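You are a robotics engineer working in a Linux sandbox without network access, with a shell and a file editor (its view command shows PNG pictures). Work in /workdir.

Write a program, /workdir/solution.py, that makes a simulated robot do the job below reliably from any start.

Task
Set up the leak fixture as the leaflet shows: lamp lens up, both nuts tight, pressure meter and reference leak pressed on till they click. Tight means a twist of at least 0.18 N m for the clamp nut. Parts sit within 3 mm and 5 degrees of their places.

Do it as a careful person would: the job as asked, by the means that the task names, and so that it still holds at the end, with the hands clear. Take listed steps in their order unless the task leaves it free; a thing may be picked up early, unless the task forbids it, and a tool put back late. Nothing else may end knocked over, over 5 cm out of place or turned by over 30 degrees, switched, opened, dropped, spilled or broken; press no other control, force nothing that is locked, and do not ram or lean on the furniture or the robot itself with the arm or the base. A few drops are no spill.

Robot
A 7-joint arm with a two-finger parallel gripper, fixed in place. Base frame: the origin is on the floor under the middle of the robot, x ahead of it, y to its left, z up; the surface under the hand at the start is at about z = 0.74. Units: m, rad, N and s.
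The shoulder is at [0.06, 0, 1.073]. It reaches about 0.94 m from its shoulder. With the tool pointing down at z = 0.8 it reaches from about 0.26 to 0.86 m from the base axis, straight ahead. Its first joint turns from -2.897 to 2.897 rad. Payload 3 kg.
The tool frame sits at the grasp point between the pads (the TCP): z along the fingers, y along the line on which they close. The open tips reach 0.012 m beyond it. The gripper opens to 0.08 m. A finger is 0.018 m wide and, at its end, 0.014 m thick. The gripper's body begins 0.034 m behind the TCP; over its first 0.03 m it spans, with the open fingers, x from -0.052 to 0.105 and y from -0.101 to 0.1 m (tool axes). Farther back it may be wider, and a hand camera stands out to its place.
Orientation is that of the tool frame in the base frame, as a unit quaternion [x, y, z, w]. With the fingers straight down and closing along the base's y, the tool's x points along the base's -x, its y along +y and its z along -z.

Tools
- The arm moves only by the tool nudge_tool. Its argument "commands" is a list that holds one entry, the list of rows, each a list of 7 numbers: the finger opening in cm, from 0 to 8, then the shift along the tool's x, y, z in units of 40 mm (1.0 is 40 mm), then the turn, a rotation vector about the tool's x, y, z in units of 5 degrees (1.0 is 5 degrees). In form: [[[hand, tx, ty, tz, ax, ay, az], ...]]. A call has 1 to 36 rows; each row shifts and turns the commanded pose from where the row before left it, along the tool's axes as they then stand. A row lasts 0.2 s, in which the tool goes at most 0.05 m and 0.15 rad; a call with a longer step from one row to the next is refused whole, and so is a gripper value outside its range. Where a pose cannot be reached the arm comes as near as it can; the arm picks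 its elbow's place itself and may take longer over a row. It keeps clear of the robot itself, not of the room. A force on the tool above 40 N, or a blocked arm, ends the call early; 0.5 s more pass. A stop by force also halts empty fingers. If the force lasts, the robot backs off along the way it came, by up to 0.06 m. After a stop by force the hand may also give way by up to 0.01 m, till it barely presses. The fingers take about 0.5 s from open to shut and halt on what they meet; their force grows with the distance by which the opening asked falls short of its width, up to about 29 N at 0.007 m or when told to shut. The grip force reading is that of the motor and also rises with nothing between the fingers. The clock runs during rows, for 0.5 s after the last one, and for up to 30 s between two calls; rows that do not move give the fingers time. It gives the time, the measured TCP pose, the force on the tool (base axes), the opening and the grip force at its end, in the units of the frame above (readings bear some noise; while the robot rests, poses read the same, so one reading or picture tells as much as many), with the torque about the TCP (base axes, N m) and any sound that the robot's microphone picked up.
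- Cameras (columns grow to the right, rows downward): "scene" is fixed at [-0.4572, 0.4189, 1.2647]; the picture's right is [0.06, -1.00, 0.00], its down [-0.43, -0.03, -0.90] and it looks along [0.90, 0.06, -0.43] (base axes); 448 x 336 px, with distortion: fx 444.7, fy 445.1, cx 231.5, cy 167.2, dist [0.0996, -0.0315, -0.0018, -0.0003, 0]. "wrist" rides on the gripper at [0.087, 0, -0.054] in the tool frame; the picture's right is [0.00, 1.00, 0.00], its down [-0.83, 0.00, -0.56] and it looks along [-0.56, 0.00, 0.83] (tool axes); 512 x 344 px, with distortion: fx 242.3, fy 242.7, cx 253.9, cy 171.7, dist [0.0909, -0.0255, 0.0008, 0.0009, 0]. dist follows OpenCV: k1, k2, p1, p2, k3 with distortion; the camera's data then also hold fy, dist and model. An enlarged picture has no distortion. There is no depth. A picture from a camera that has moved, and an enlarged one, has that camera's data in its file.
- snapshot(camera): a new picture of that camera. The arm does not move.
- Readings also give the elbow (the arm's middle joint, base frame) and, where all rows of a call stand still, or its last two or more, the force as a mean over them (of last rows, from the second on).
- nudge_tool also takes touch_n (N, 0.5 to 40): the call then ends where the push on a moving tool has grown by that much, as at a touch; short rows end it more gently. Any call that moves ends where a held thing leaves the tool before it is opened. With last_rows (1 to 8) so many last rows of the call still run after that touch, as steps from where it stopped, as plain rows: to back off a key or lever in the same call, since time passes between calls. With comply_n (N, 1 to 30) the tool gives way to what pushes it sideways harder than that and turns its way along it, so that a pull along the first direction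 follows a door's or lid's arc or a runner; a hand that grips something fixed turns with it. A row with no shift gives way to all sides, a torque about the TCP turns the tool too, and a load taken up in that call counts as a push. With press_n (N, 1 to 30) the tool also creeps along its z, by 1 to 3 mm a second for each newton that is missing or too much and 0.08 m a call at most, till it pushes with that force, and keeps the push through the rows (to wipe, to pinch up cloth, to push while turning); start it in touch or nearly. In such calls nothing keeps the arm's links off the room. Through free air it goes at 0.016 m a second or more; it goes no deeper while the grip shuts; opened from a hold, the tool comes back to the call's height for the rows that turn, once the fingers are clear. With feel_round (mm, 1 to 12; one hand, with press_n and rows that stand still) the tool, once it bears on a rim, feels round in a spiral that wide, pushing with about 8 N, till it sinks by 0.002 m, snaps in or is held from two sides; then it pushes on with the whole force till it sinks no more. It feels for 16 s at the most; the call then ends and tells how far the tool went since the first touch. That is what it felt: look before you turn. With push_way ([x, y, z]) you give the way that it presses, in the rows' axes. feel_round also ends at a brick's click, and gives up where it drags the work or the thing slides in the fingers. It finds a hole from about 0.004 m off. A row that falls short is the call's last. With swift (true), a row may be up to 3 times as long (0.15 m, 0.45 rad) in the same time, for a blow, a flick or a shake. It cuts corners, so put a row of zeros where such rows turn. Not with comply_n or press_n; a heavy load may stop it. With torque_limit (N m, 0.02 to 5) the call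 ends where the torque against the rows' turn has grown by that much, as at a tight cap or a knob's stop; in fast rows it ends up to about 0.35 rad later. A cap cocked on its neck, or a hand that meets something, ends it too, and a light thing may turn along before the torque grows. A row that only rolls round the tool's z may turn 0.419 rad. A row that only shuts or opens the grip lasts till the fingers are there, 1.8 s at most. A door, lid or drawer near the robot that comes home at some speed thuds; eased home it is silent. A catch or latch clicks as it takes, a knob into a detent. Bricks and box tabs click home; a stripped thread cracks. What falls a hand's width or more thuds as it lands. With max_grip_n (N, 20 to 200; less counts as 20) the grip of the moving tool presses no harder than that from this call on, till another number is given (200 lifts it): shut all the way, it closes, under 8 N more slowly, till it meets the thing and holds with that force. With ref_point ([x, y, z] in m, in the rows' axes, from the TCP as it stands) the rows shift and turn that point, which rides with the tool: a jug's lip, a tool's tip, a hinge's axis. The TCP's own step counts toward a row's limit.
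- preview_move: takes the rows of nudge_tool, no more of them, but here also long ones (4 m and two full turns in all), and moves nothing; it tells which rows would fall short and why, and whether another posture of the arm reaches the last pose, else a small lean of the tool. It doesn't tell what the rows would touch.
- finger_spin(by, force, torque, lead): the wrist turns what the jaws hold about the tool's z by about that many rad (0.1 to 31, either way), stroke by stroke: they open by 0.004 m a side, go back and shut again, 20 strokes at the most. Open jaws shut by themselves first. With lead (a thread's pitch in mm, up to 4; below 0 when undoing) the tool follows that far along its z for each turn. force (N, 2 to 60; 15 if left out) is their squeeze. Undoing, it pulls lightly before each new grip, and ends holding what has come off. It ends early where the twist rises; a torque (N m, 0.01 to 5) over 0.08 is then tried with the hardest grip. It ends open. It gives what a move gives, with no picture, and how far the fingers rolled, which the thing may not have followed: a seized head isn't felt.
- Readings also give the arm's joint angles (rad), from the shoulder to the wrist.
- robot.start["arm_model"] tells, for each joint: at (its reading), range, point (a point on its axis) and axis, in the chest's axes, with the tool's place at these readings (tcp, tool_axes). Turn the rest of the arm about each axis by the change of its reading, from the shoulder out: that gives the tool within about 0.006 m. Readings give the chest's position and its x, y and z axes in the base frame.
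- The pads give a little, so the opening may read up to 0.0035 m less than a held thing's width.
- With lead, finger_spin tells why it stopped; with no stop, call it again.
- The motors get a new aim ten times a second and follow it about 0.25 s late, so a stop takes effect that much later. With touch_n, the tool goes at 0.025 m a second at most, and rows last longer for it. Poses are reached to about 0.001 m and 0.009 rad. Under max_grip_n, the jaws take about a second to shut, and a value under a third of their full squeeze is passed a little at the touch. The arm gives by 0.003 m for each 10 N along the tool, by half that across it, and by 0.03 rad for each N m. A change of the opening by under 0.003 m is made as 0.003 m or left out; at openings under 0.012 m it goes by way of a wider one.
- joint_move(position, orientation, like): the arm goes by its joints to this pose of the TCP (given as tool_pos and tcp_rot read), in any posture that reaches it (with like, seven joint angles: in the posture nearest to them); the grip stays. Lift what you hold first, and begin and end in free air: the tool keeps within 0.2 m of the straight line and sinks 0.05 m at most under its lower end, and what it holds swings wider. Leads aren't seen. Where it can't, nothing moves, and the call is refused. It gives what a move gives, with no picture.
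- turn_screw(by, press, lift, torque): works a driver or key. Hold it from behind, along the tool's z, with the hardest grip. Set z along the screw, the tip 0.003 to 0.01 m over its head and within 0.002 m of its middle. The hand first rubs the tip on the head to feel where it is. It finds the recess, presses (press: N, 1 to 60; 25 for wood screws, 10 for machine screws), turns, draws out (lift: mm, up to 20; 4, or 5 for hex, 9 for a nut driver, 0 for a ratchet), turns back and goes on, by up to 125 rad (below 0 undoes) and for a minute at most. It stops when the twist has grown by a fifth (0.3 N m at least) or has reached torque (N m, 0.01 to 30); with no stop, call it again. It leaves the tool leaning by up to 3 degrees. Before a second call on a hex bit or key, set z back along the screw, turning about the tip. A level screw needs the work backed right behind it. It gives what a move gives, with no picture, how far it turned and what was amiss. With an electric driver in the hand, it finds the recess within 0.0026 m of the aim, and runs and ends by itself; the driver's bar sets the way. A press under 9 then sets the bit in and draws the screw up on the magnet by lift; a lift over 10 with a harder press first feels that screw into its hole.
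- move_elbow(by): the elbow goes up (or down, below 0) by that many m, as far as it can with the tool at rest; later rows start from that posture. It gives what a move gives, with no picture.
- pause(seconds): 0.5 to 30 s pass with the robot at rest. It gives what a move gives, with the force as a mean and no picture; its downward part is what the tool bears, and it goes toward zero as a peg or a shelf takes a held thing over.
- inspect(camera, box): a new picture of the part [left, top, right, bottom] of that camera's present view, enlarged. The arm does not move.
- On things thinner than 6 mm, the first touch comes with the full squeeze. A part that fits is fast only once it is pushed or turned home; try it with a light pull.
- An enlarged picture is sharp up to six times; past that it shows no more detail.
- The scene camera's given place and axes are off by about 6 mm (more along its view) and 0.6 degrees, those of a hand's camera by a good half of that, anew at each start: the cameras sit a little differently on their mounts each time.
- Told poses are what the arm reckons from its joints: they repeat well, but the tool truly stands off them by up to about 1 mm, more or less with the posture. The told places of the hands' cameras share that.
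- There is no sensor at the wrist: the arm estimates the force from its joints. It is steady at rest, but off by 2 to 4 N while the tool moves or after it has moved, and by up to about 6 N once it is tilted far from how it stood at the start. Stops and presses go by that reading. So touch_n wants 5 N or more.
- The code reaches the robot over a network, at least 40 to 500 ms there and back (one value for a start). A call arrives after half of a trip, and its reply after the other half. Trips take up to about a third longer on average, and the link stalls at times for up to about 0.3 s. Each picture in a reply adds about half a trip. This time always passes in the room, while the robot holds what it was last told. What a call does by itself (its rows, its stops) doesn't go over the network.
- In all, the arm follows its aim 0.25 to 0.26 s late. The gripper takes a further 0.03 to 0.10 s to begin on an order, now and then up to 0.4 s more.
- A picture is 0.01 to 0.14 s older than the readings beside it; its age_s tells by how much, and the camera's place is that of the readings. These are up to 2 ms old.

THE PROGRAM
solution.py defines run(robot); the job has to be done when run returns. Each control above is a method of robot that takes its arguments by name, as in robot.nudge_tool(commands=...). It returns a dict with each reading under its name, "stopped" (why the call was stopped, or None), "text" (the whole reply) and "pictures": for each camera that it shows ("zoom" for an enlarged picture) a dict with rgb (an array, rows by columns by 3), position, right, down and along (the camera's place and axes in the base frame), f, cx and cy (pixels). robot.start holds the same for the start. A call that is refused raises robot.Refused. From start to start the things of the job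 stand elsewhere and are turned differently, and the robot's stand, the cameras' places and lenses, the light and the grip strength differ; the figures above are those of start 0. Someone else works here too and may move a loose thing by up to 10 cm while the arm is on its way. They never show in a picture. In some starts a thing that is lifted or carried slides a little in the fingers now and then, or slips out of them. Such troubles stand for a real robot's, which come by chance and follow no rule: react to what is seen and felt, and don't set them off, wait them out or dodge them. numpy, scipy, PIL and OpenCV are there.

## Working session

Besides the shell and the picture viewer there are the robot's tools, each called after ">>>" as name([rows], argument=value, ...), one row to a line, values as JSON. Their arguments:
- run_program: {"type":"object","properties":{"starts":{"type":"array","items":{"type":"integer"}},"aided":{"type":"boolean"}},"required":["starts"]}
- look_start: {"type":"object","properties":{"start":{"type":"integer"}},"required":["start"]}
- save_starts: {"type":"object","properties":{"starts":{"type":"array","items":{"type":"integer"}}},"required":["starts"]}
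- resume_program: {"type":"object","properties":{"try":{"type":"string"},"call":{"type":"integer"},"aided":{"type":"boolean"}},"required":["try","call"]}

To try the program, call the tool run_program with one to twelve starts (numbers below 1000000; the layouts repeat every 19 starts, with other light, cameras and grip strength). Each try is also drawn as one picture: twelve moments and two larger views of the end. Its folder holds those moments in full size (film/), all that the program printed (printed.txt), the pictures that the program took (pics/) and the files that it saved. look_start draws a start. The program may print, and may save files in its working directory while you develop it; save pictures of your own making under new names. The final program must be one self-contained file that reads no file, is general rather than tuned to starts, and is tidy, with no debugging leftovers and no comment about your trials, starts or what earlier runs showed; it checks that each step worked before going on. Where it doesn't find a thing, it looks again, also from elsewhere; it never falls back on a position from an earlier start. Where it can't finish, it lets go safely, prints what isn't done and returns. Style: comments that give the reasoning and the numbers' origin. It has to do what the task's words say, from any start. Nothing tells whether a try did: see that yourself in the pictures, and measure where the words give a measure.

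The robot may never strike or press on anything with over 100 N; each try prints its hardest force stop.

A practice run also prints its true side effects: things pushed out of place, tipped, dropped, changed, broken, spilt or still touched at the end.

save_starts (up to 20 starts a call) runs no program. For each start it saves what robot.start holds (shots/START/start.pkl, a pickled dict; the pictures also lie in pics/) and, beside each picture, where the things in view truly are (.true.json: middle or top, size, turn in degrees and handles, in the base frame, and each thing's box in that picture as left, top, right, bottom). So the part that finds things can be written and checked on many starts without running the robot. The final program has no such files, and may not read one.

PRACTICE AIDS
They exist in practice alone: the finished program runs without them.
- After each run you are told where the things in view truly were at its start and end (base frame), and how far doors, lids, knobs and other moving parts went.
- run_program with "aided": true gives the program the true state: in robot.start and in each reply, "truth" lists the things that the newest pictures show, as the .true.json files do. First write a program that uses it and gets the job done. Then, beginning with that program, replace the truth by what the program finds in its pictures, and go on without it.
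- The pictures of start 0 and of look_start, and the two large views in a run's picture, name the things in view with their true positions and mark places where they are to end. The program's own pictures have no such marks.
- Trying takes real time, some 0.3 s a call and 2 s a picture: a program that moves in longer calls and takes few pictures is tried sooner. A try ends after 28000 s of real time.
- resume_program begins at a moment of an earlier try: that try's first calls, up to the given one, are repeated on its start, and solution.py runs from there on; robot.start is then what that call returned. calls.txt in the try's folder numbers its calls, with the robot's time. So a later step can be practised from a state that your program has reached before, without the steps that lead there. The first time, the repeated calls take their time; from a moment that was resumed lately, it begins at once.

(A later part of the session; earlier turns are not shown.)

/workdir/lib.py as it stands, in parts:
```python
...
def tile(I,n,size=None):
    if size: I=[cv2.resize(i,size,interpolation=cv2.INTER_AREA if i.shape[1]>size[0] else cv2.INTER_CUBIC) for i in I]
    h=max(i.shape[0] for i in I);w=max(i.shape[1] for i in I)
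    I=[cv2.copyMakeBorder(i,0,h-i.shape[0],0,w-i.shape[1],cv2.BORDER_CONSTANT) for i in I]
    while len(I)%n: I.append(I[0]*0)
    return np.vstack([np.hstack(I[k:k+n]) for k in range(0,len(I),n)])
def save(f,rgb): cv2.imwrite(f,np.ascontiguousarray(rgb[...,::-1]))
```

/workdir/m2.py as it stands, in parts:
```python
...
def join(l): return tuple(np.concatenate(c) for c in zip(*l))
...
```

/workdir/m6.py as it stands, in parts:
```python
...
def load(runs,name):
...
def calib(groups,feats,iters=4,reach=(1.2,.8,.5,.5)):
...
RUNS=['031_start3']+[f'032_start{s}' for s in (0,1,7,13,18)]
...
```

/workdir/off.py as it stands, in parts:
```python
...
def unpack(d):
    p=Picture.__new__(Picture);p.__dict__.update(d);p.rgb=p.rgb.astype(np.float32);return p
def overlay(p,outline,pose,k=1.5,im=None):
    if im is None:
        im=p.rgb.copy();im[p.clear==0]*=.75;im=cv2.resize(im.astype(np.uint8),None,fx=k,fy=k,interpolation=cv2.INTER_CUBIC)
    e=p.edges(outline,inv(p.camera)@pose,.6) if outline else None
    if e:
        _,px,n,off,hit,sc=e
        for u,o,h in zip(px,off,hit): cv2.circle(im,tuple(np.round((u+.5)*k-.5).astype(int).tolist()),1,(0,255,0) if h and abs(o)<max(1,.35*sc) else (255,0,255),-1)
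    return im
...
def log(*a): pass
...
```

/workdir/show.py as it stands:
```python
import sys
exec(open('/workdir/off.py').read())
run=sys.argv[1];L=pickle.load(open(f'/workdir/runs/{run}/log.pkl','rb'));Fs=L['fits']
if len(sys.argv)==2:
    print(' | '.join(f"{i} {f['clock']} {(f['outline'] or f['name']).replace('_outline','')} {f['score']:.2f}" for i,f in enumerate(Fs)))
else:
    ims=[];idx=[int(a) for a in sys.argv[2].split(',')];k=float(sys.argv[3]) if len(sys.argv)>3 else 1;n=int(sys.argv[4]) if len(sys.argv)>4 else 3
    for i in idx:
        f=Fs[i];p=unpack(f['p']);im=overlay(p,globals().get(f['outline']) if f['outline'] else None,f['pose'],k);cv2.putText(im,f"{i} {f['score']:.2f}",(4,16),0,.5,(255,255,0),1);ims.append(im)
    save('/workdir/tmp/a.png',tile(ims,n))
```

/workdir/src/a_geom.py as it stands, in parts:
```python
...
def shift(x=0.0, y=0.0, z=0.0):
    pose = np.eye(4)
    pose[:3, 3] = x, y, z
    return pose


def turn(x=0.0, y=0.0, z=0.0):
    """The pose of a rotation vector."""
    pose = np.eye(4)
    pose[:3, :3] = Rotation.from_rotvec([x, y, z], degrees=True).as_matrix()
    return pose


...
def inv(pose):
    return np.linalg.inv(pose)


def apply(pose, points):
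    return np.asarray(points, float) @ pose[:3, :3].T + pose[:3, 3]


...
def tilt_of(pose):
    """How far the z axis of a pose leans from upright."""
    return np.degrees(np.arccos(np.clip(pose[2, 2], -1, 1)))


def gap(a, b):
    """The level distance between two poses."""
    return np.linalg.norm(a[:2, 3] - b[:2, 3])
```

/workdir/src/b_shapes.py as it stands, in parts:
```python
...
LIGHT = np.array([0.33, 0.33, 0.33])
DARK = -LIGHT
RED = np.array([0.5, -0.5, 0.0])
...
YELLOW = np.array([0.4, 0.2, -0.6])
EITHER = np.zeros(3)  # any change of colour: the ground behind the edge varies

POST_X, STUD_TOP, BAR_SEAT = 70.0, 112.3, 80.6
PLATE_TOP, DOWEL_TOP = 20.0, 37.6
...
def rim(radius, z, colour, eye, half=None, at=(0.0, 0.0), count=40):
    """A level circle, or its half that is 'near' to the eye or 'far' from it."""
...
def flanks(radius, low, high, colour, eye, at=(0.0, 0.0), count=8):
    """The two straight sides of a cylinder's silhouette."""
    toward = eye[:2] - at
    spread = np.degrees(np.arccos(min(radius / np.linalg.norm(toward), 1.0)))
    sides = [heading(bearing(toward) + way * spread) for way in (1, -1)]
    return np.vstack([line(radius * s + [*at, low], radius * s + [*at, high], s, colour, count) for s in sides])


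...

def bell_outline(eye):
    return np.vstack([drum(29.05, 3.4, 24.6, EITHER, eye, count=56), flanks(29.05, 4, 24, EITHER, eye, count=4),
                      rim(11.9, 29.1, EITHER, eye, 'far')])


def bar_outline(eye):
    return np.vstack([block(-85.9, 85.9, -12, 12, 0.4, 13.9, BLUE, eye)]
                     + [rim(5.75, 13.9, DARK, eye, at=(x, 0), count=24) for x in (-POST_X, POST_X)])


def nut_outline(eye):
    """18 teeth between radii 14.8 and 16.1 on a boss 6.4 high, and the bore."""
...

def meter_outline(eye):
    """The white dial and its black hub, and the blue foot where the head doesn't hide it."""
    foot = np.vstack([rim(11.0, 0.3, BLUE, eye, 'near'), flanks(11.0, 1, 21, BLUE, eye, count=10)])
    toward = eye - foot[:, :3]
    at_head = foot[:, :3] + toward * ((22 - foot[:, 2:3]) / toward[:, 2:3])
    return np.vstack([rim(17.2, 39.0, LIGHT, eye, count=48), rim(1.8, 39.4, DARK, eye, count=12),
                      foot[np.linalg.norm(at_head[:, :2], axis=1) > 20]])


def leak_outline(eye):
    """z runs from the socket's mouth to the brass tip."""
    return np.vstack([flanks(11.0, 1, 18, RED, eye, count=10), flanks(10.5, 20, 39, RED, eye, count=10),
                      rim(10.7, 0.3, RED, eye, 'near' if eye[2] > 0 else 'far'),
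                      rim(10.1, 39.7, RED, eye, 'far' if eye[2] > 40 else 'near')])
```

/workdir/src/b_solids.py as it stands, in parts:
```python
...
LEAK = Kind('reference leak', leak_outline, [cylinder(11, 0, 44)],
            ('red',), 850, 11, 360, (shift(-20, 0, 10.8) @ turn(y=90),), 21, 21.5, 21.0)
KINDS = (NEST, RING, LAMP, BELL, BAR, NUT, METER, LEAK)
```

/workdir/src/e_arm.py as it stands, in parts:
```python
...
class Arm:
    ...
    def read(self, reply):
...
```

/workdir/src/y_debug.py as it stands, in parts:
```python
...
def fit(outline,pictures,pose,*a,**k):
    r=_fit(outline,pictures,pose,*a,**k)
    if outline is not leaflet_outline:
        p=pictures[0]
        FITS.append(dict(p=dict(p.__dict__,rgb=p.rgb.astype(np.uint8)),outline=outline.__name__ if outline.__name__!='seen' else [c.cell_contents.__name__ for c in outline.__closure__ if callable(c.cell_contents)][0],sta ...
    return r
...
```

```bash
cd /workdir && python3 - <<'E'
s=open('src/b_shapes.py').read()
a=s.index('def meter_outline')
s=s[:a]+'''def meter_outline(eye):
    """The white dial, its black hub and the steel case. The blue foot is left out: it merges with its port."""
    rows = [rim(16.94, 39.6, LIGHT, eye, count=48), rim(1.77, 39.7, DARK, eye, count=16), rim(18.8, 24.1, EITHER, eye, 'near')]
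    if np.linalg.norm(eye) < CLOSE:
        rows += [rim(17.8, 39.2, DARK, eye, 'near'), rim(18.9, 38.3, EITHER, eye, 'near')]
    return np.vstack(rows)


def leak_outline(eye):
    """z runs from the socket's mouth to the brass tip. Seen end on, the mouth merges with its port."""
    end_on = np.linalg.norm(eye[:2]) < 0.5 * (eye[2] - 40)
    rows = [rim(10.4, 39.1, RED, eye, 'far' if eye[2] > 40 else 'near')]
    if eye[2] > 60 and np.linalg.norm(eye) < CLOSE:  # the tip, the shoulder, and the groove between the halves
        rows += [rim(5.95, 43.1, -RED, eye, None if end_on else 'near'), rim(10.45, 38.9, EITHER, eye, 'near'),
                 rim(10.45, 19.0, LIGHT, eye, 'near', count=60), rim(11.0, 18.8, DARK, eye, 'near', count=60)]
    if not end_on:
        rows += [flanks(11.0, 1, 18, RED, eye, count=10), flanks(10.5, 20, 39, RED, eye, count=10),
                 rim(11.0, 0.5, RED, eye, 'near' if eye[2] > 0 else 'far')]
    return np.vstack(rows)
'''
s=s.replace('''EITHER = np.zeros(3)  # any change of colour: the ground behind the edge varies
''','''EITHER = np.zeros(3)  # any change of colour: the ground behind the edge varies
CLOSE = 220.0  # from farther off, edges under a millimetre apart run together
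''')
open('src/b_shapes.py','w').write(s)
s=open('src/b_solids.py').read()
s=s.replace("(shift(-20, 0, 10.8) @ turn(y=90),)","(shift(-20, 0, 11.3) @ turn(y=91.3),)")
open('src/b_solids.py','w').write(s)
E
python3 show.py 032_start7 | tr '|' '\n' | grep -n bell | head -30 | tr '\n' '|'
```

```text
7: 6 4.9 bell 0.19 |10: 9 4.9 bell 0.20 |13: 12 4.9 bell 0.88 |48: 47 142.3 bell 0.99 |49: 48 146.3 bell 0.87 |50: 49 149.3 bell 1.00 |51: 50 154.6 bell 1.00 |53: 52 159.7 bell 0.96 |54: 53 163.6 bell 0.93 |55: 54 163.6 bell 0.91 |56: 55 172.3 bell 0.92 |57: 56 176.4 bell 0.87 |58: 57 179.4 bell 0.85 |59: 58 186.3 bell 0.84 |61: 60 193.4 bell 0.59 |62: 61 193.4 bell 0.66 |63: 62 195.8 bell 0.67 |65: 64 200.9 bell 0.79 |66: 65 202.8 bell 0.73 |68: 67 207.7 bell 0.83 |69: 68 211.3 bell 0.83 |70: 69 218.8 bell 1.00 |71: 70 221.7 bell 0.99 |72: 71 225.8 bell 0.88 |73: 72 229.0 bell 0.97 |74: 73 232.8 bell 1.00 |76: 75 241.3 bell 0.96 |77: 76 245.2 bell 0.91 |78: 77 245.2 bell 0.92 |112: 111 367.8 bell 0.43 |
```

```bash
cd /workdir && python3 show.py 032_start7 52,53,55,56,58,77 1.15 3; grep -B3 -A14 "159.7 in" runs/032_start7/log.txt | cut -c1-170
```

```text
 156.3 #124 nudge_tool {'press_n': 12, 'push_way': [-0.025078025198800494, 0.0042316790535447575, 0.9996765404592207], 'comply_n': 5} 13 -> 159.7 0.0568 25.6 [-1.0, -0.4,
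 159.7 stop [-1.1 -0.2 20.6  0.1 -0.5  0.2] [-1.  -0.4 11.8]
 159.7 hold [-1.48  0.15 21.42] [-0.16  0.04  0.04  0.05 -0.73  0.  ] 0.96 56.8
 159.7 in [ 1.1 -0.1  1.2 -0.  -1.3 -0.1] [-1.  -0.4 11.8]
 159.7 #126 nudge_tool {} 1 -> 160.7 0.0568 25.9 [-1.0, 0.4, 6.6] [-0.19, -0.01, 0.04] 
 160.7 #127 nudge_tool {} 1 -> 162.0 0.068 0.1 [0.7, 1.7, 1.4] [-0.24, 0.08, 0.05] 
 162.0 stop [-0.1 -0.3  2.  -0.2  0.3  0.1] [0.7 1.7 1.4]
 162.0 #128 nudge_tool {} 5 -> 163.6 0.068 0.2 [0.8, 0.6, -3.0] [-0.25, 0.05, -0.04] 
 163.6 PLACED bell [ 0.7 -2.5  0.9 -0.1 -0.5  0. ] 0.92
 163.6 TROUBLE it does not sit right
 163.6 #130 nudge_tool {} 6 -> 165.7 0.068 0.0 [1.3, 0.3, -2.9] [-0.11, 0.22, -0.21] 
 165.7 plan bell True (0, 0) 0 13 r 690
 165.7 travel [168 164 159 154 149 144 139 134]
 165.7 #131 nudge_tool {} 17 -> 172.3 0.072 0.0 [2.0, 1.4, 0.9] [-0.28, 0.24, 0.07] 
 172.3 gauge bell [-0.5 -1.7 -0.1 -0.8  0.5  0. ] 0.92
 172.3 #134 nudge_tool {} 3 -> 174.0 0.072 0.0 [0.8, -0.4, 2.3] [-0.07, 0.09, 0.12] 
 174.0 #135 nudge_tool {'touch_n': 8} 9 -> 176.4 0.072 0.1 [0.3, -0.4, -0.5] [-0.14, 0.05, 0.1] 
 176.4 close [ 0.07 -0.35 -0.3  -0.    0.    0.  ] [ 0.96  0.39 -1.1  -0.29  0.31 -0.21] 0.87
```

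View /workdir/tmp/a.png

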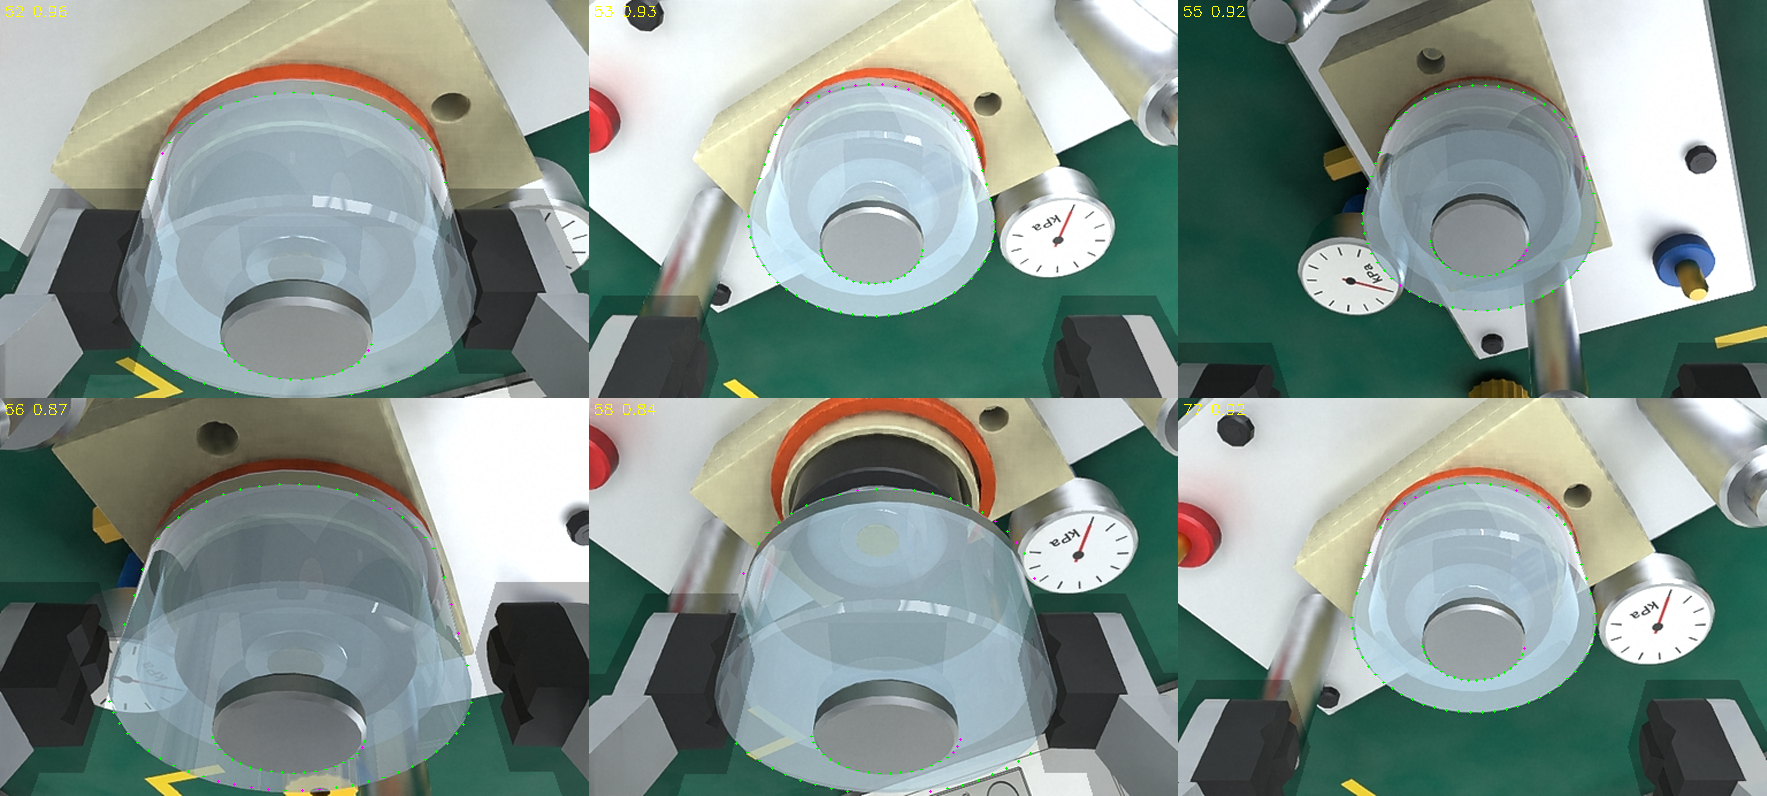

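```bash
cd /workdir && cat > tmp/m8.py <<'E'
__name__='x'
exec(open('/workdir/m6.py').read())
D=load(RUNS,'bell_outline');groups=[]
for r,i,f in D:
    p=unpack(f['p']);d=np.linalg.norm(p.camera[:3,3]-f['pose'][:3,3]);eye=apply(inv(f['pose']),p.camera[:3,3])
    if d>260 or f['score']<.86: continue
    held=abs(p.opening-57)<1.8;mat=f['pose'][2,3]<745 and not held
    if groups and mat and groups[-1][3]==r and groups[-1][4] and gap(groups[-1][1],f['pose'])<3: groups[-1][0].append(p)
    else: groups.append([[p],f['pose'],[3,3,3,0,0,0] if mat else [3,3,3,2,2,0],r,mat,i])
G=[g[:3] for g in groups]
feats=dict(foot=[29.05,.0,EITHER,'near',0,0,None],inner=[26,0,EITHER,'near',1,0,None],top=[29.05,24.6,EITHER,'far',1,1,None],topn=[29.05,24.6,EITHER,'near',0,1,None],
  kf=[11.9,29.1,EITHER,'far',1,1,None],kn=[11.1,30,EITHER,'near',1,1,None],kn2=[11.9,29.1,LIGHT,'near',0,1,None],kb=[11.9,25,DARK,'near',0,1,None])
calib(G,feats,5,(1.2,.8,.6,.4,.4))
for g,g0 in zip(G,groups): print(g0[3],g0[5],len(g[0]),g[1][:3,3].round(1),tilt_of(g[1]).round(1),(g[1]-g0[1])[:3,3].round(1))
def outl(eye): return np.vstack([rim(r,z,c,eye,h) for r,z,c,h,_,_,cond in feats.values() if not cond or cond(eye)])
save('/workdir/tmp/a.png',tile([overlay(g[0][-1],outl,g[1],1.25) for g in G[:6]],3))
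E
python3 tmp/m8.py
```

```text
foot [29.05  0.  ] n 621 mad 0.055 in 0.96
inner [26.7  0. ] n 435 mad 0.066 in 0.88
top [28.72 25.5 ] n 864 mad 0.054 in 0.95
topn [29.05 25.39] n 540 mad 0.041 in 0.97
kf [11.68 29.74] n 917 mad 0.062 in 0.96
kn [11.16 30.2 ] n 625 mad 0.027 in 0.98
kn2 [11.9  29.29] n 703 mad 0.032 in 1.0
kb [11.9  26.76] n 768 mad 0.08 in 0.89
031_start3 92 2 [342.2 699.6 739. ] 0.0 [-0.   0.2 -0.6]
031_start3 94 1 [342.4 699.9 750.9] 0.2 [-0.2 -0.4 -0.3]
031_start3 95 1 [610.4 399.2 820.9] 1.0 [-0.4 -0.1 -0.4]
031_start3 98 1 [612.7 399.1 790.1] 0.2 [-0.3 -0.1 -0.3]
032_start0 57 1 [456.6 704.1 739.6] 0.0 [-0.  -0.  -0.4]
032_start0 59 1 [456.6 704.8 751.3] 0.7 [-0.1 -0.  -0.6]
032_start0 60 1 [506.6 505.6 822.6] 0.7 [ 0.1  0.  -0.7]
032_start0 62 1 [507.  506.  790.8] 0.8 [ 0.  -0.  -0.7]
032_start0 64 1 [506.2 505.7 790.5] 0.1 [-0.6  0.  -0.2]
032_start1 54 1 [455.1 700.6 739.2] 0.0 [-0.1 -0.1 -0.4]
032_start1 59 1 [577.3 435.4 790.3] 0.5 [-0.5  0.2 -0.5]
032_start1 60 1 [576.4 435.5 790. ] 0.1 [-0.3  0.1 -0.4]
032_start7 47 2 [470.5 495.  739.3] 0.0 [ 0.2  0.  -0.6]
032_start7 49 1 [470.9 494.9 751.8] 0.4 [-0.2 -0.3 -0.4]
032_start7 50 1 [646.4 364.4 823.7] 0.5 [-0.4 -0.1 -0.4]
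032_start7 52 1 [647.  364.7 790.6] 0.4 [-0.5 -0.1 -0.3]
032_start7 53 1 [647.3 362.3 790.5] 0.1 [-0.3 -0.  -0.3]
032_start7 55 1 [646.1 361.4 790. ] 0.3 [-0.   0.1 -0.6]
032_start7 56 1 [646.4 361.6 790.3] 0.4 [-0.1  0.2 -0.6]
032_start7 69 3 [541.  253.8 739.5] 0.0 [ 0.2  0.  -0.5]
032_start7 72 1 [541.1 254.6 751.4] 0.4 [-0.3 -0.1 -0.4]
032_start7 73 1 [646.9 364.6 821.5] 1.1 [-0.3 -0.1 -0.4]
032_start7 75 1 [646.9 364.6 790.3] 0.4 [-0.5 -0.1 -0.3]
032_start7 77 1 [646.5 364.5 790.4] 0.1 [-0.6 -0.1 -0.1]
032_start13 64 1 [340.1 773.7 739.3] 0.0 [-0.1 -0.1 -0.4]
032_start13 66 1 [340.1 773.8 751.6] 0.8 [ 0.1  0.1 -0.8]
032_start13 67 1 [542.1 470.8 817.8] 0.8 [-0.6  0.2 -0.4]
032_start13 69 1 [541.6 471.1 790.6] 0.5 [-0.6  0.2 -0.5]
032_start13 71 1 [541.1 471.  790.1] 0.2 [-0.5  0.1 -0.2]
032_start18 50 2 [343.7 492.  739.5] 0.0 [ 0.  -0.1 -0.3]
032_start18 52 1 [343.2 492.9 752. ] 0.3 [-0.2 -0.3 -0.4]
032_start18 53 1 [575.4 433.6 822.7] 1.0 [-0.4 -0.1 -0.3]
032_start18 55 1 [576.7 435.1 790.7] 0.2 [-0.5 -0.1 -0.3]
032_start18 57 1 [576.3 435.  790.4] 0.1 [-0.3 -0.  -0.2]
```

View /workdir/tmp/a.png

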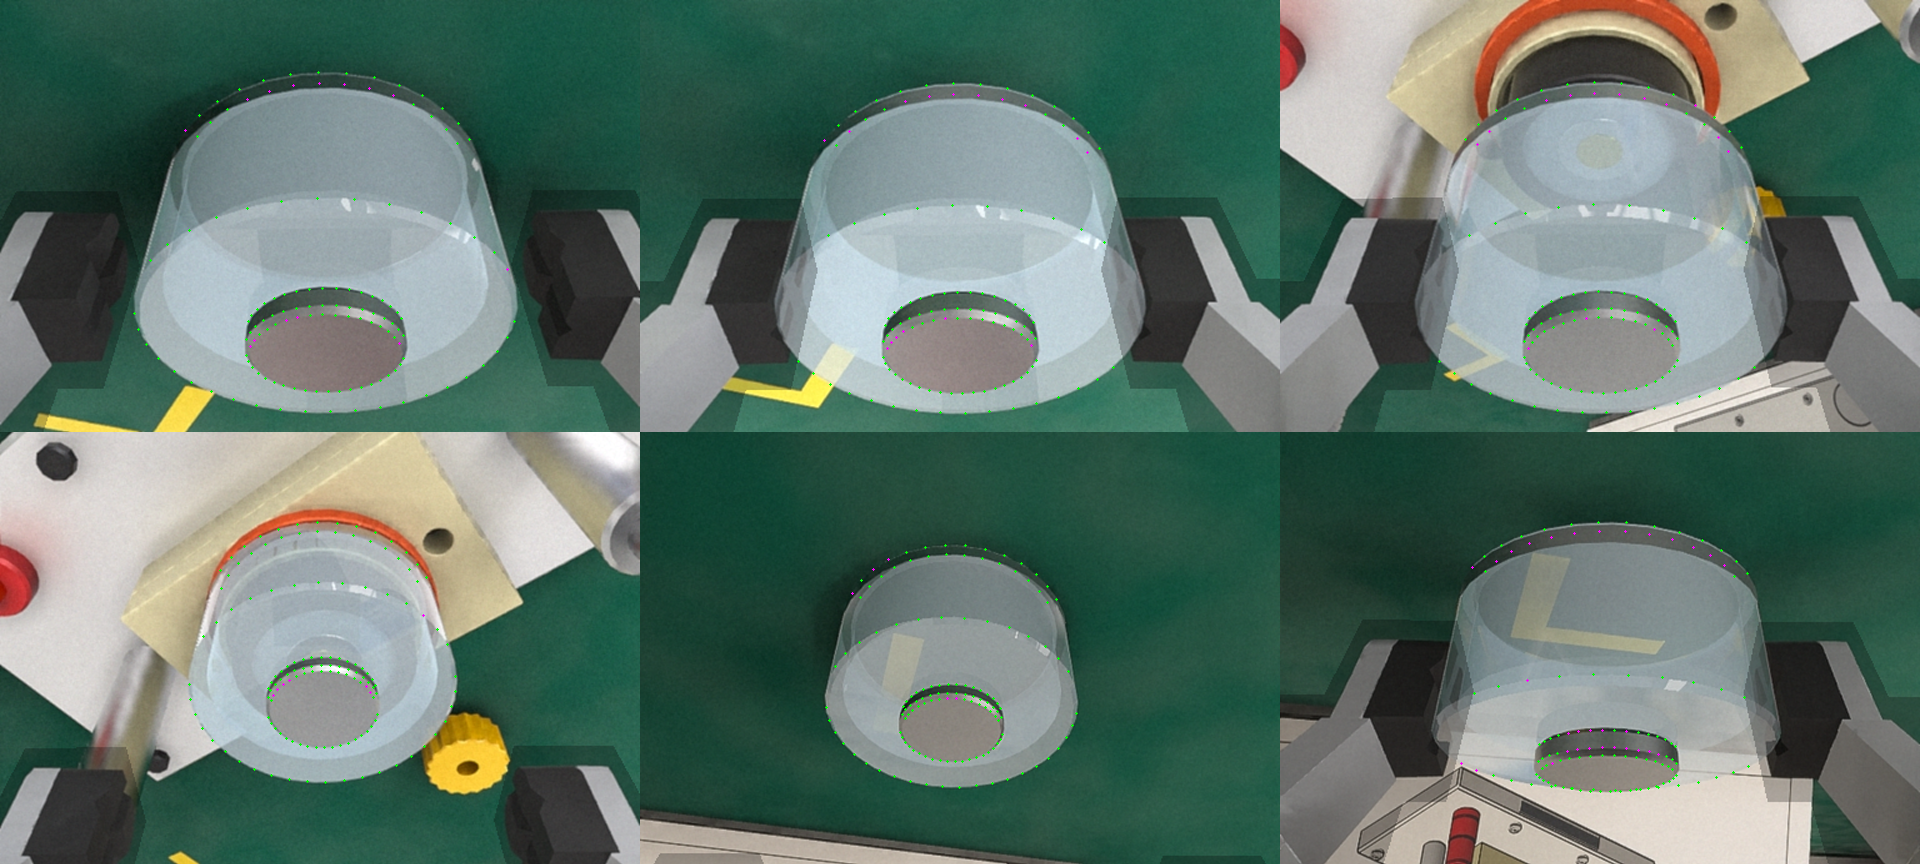

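```bash
cd /workdir && python3 - <<'E'
s=open('tmp/m8.py').read()
a=s.index('feats=dict');b=s.index('calib(G')
s=s[:a]+"""feats=dict(foot=[29.05,.5,EITHER,'near',0,1,None],band=[29.05,3.6,EITHER,'near',0,1,None],top=[28.9,25,EITHER,'far',1,1,None],topn=[29.05,25,EITHER,'near',0,0,None],
  kf=[11.6,29.4,EITHER,'far',1,1,None],kn=[11.1,29.8,EITHER,'near',1,1,None],kb=[11.9,26.3,DARK,'near',1,1,None])
"""+s[b:]
open('tmp/m8.py','w').write(s)
E
python3 tmp/m8.py | head -22
```

```text
foot [29.05 -0.34] n 617 mad 0.055 in 0.96
band [29.05  3.55] n 635 mad 0.053 in 0.96
top [28.66 25.12] n 864 mad 0.056 in 0.94
topn [29.05 25.  ] n 537 mad 0.042 in 0.97
kf [11.64 29.34] n 918 mad 0.061 in 0.96
kn [11.15 29.78] n 626 mad 0.026 in 0.98
kb [11.6  26.02] n 771 mad 0.066 in 0.99
031_start3 92 2 [342.2 699.5 739.5] 0.0 [-0.   0.1 -0.1]
031_start3 94 1 [342.3 699.8 751.4] 0.1 [-0.2 -0.6  0.1]
031_start3 95 1 [610.3 399.1 821.4] 1.0 [-0.5 -0.1  0.1]
031_start3 98 1 [612.7 399.1 790.6] 0.2 [-0.4 -0.1  0.2]
032_start0 57 1 [456.5 703.9 740.1] 0.0 [-0.1 -0.1  0.1]
032_start0 59 1 [456.6 704.6 751.7] 0.7 [-0.1 -0.2 -0.2]
032_start0 60 1 [506.5 505.6 823. ] 0.7 [-0.   0.  -0.3]
032_start0 62 1 [506.9 506.  791.2] 0.8 [-0.  -0.  -0.3]
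032_start0 64 1 [505.9 505.7 791. ] 0.1 [-0.8  0.   0.4]
032_start1 54 1 [455.1 700.5 739.7] 0.0 [-0.1 -0.2  0.1]
032_start1 59 1 [577.3 435.4 790.8] 0.5 [-0.6  0.2 -0.1]
032_start1 60 1 [576.3 435.5 790.5] 0.1 [-0.5  0.1  0.2]
032_start7 47 2 [470.5 494.9 739.8] 0.0 [ 0.1 -0.  -0.1]
032_start7 49 1 [470.8 494.8 752.3] 0.3 [-0.3 -0.4  0.1]
032_start7 50 1 [646.2 364.4 824.2] 0.6 [-0.5 -0.1  0.1]
```

```bash
cd /workdir && python3 - <<'E'
s=open('src/b_shapes.py').read()
a=s.index('def bell_outline');b=s.index('def bar_outline')
s=s[:a]+'''def bell_outline(eye):
    """The glass, which looks darker along its lowest 3.7 mm, and the steel boss on it."""
    rows = [rim(29.05, 3.7, EITHER, eye, 'near', count=48), rim(28.7, 25.2, EITHER, eye, 'far', count=48),
            flanks(29.05, 4, 24, EITHER, eye, count=4), rim(11.64, 29.45, EITHER, eye, 'far')]
    if np.linalg.norm(eye) < CLOSE:
        rows += [rim(radius, z, colour, eye, 'near', count=32) for radius, z, colour in (
            (29.05, 0.0, EITHER), (29.05, 25.1, EITHER), (11.6, 26.1, DARK), (11.15, 29.9, EITHER))]
    return np.vstack(rows)


'''+s[b:]
open('src/b_shapes.py','w').write(s)
E
cat > tmp/refit.py <<'E'
exec(open('/workdir/off.py').read())
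for r in sys.argv[2:]:
    Fs=pickle.load(open(f'/workdir/runs/{r}/log.pkl','rb'))['fits'];o=[]
    for i,f in enumerate(Fs):
        if f['outline']==sys.argv[1]+'_outline' and f['score']>.5:
            p=unpack(f['p']);P,s=fit(globals()[f['outline']],[p],f['start'],*f['args'])
            o.append(f"{i}:{f['score']:.2f}>{s:.2f} d{np.linalg.norm((P-f['pose'])[:3,3]):.1f} t{tilt_of(P):.1f}")
    print(r,' | '.join(o))
E
for k in bell meter leak; do python3 tmp/refit.py $k 032_start7 032_start18 032_start0; done
```

```text
032_start7 12:0.88>0.96 d0.7 t0.0 | 47:0.99>0.95 d0.1 t0.0 | 48:0.87>0.99 d0.3 t0.0 | 49:1.00>0.99 d0.6 t0.3 | 50:1.00>0.98 d0.6 t0.6 | 52:0.96>0.96 d0.7 t0.3 | 53:0.93>0.92 d0.5 t0.1 | 54:0.91>0.94 d0.5 t0.0 | 55:0.92>0.91 d0.3 t0.5 | 56:0.87>0.94 d0.3 t0.4 | 57:0.85>0.90 d3.3 t0.5 | 58:0.84>0.95 d3.5 t1.0 | 60:0.59>0.60 d4.1 t3.5 | 61:0.66>0.97 d6.4 t7.1 | 62:0.67>0.98 d6.7 t3.6 | 64:0.79>0.65 d1.5 t3.0 | 65:0.73>0.66 d3.0 t3.4 | 67:0.83>0.82 d0.9 t3.6 | 68:0.83>0.64 d1.6 t1.9 | 69:1.00>0.95 d0.2 t0.0 | 70:0.99>0.94 d0.1 t0.0 | 71:0.88>0.95 d0.3 t0.0 | 72:0.97>0.97 d0.6 t0.2 | 73:1.00>0.96 d0.6 t1.2 | 75:0.96>0.94 d0.7 t0.3 | 76:0.91>0.95 d0.8 t0.1 | 77:0.92>0.95 d0.9 t0.1 | 117:0.55>0.48 d1.6 t0.0
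032_start18 9:0.97>1.00 d0.8 t0.0 | 50:1.00>0.94 d0.1 t0.0 | 51:0.93>0.97 d0.2 t0.0 | 52:1.00>0.97 d0.7 t0.2 | 53:0.98>0.99 d0.7 t1.1 | 55:0.95>0.92 d0.8 t0.3 | 56:0.89>0.89 d0.6 t0.1 | 57:0.91>0.90 d0.7 t0.1
032_start0 11:0.99>0.99 d0.8 t0.0 | 57:1.00>0.97 d0.2 t0.0 | 58:0.81>0.93 d0.5 t0.0 | 59:0.92>0.95 d0.5 t0.6 | 60:0.91>0.94 d0.4 t0.7 | 62:0.91>0.93 d0.4 t0.8 | 63:0.94>0.89 d1.0 t0.2 | 64:0.97>0.90 d0.9 t0.1
032_start7 10:1.00>0.97 d3.5 t0.0 | 102:1.00>1.00 d1.5 t0.0 | 104:0.66>0.83 d1.2 t0.2 | 105:0.88>0.96 d0.4 t0.3 | 107:0.83>0.95 d1.8 t0.5 | 108:0.88>0.90 d0.5 t0.8 | 109:0.88>0.90 d0.3 t1.0
032_start18 7:0.91>0.88 d2.0 t0.0 | 117:0.82>0.83 d1.6 t0.0 | 118:0.93>0.93 d1.0 t0.0 | 119:0.93>0.94 d0.3 t0.2 | 120:0.60>0.15 d3.7 t2.3 | 121:0.64>0.88 d5.0 t1.3 | 123:0.72>0.88 d1.8 t0.7 | 124:0.73>0.85 d0.2 t0.6 | 125:0.82>0.84 d2.1 t0.5 | 126:0.82>0.81 d2.2 t0.4 | 127:0.63>0.62 d0.7 t2.1 | 128:0.64>0.89 d5.1 t0.7 | 129:0.64>0.88 d2.8 t0.6
032_start0 6:0.79>0.94 d1.0 t0.0 | 95:0.88>0.87 d0.6 t0.0 | 96:0.87>0.94 d0.4 t0.0 | 97:0.95>0.97 d0.2 t0.3 | 98:0.82>0.91 d0.4 t0.7 | 100:0.75>0.92 d1.5 t0.6 | 101:0.77>0.89 d0.9 t0.5 | 102:0.82>0.90 d0.6 t0.4
032_start7 17:0.97>0.76 d1.8 t90.0 | 122:0.97>0.92 d0.5 t90.0 | 123:0.87>0.78 d1.0 t90.0 | 124:1.00>0.99 d3.0 t91.3 | 125:0.61>0.96 d2.1 t2.0 | 128:0.62>0.96 d2.9 t2.0 | 130:0.66>0.96 d1.8 t1.9 | 132:0.57>0.97 d1.4 t1.6 | 134:0.92>0.96 d2.0 t0.3 | 135:0.89>0.95 d0.8 t0.4
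032_start18 17:1.00>0.92 d0.3 t90.0
032_start0 22:0.92>0.79 d0.6 t90.0 | 103:1.00>1.00 d0.4 t90.0 | 104:1.00>1.00 d0.3 t90.0 | 105:1.00>1.00 d0.7 t90.9 | 106:0.97>1.00 d1.0 t90.1 | 107:1.00>1.00 d0.1 t90.0 | 108:0.95>0.92 d0.4 t90.0 | 109:0.80>0.89 d1.1 t90.0 | 110:0.93>0.98 d2.3 t91.1 | 111:0.70>0.99 d3.7 t0.6 | 113:0.63>0.99 d3.0 t1.2 | 115:0.83>1.00 d4.8 t0.6 | 117:0.63>1.00 d1.8 t5.5 | 118:0.58>0.63 d1.1 t14.9 | 119:0.67>0.98 d2.8 t5.1 | 121:0.70>1.00 d5.6 t3.6 | 122:0.63>1.00 d5.8 t81.7 | 124:0.92>0.94 d0.5 t90.0 | 131:0.96>0.97 d0.5 t90.0 | 132:0.84>0.87 d1.0 t90.0 | 133:0.83>1.00 d2.1 t91.3 | 134:0.80>0.98 d3.1 t0.3 | 136:0.77>0.98 d1.9 t0.6 | 137:0.74>0.95 d0.4 t0.3 | 138:0.79>0.95 d0.7 t0.3
```

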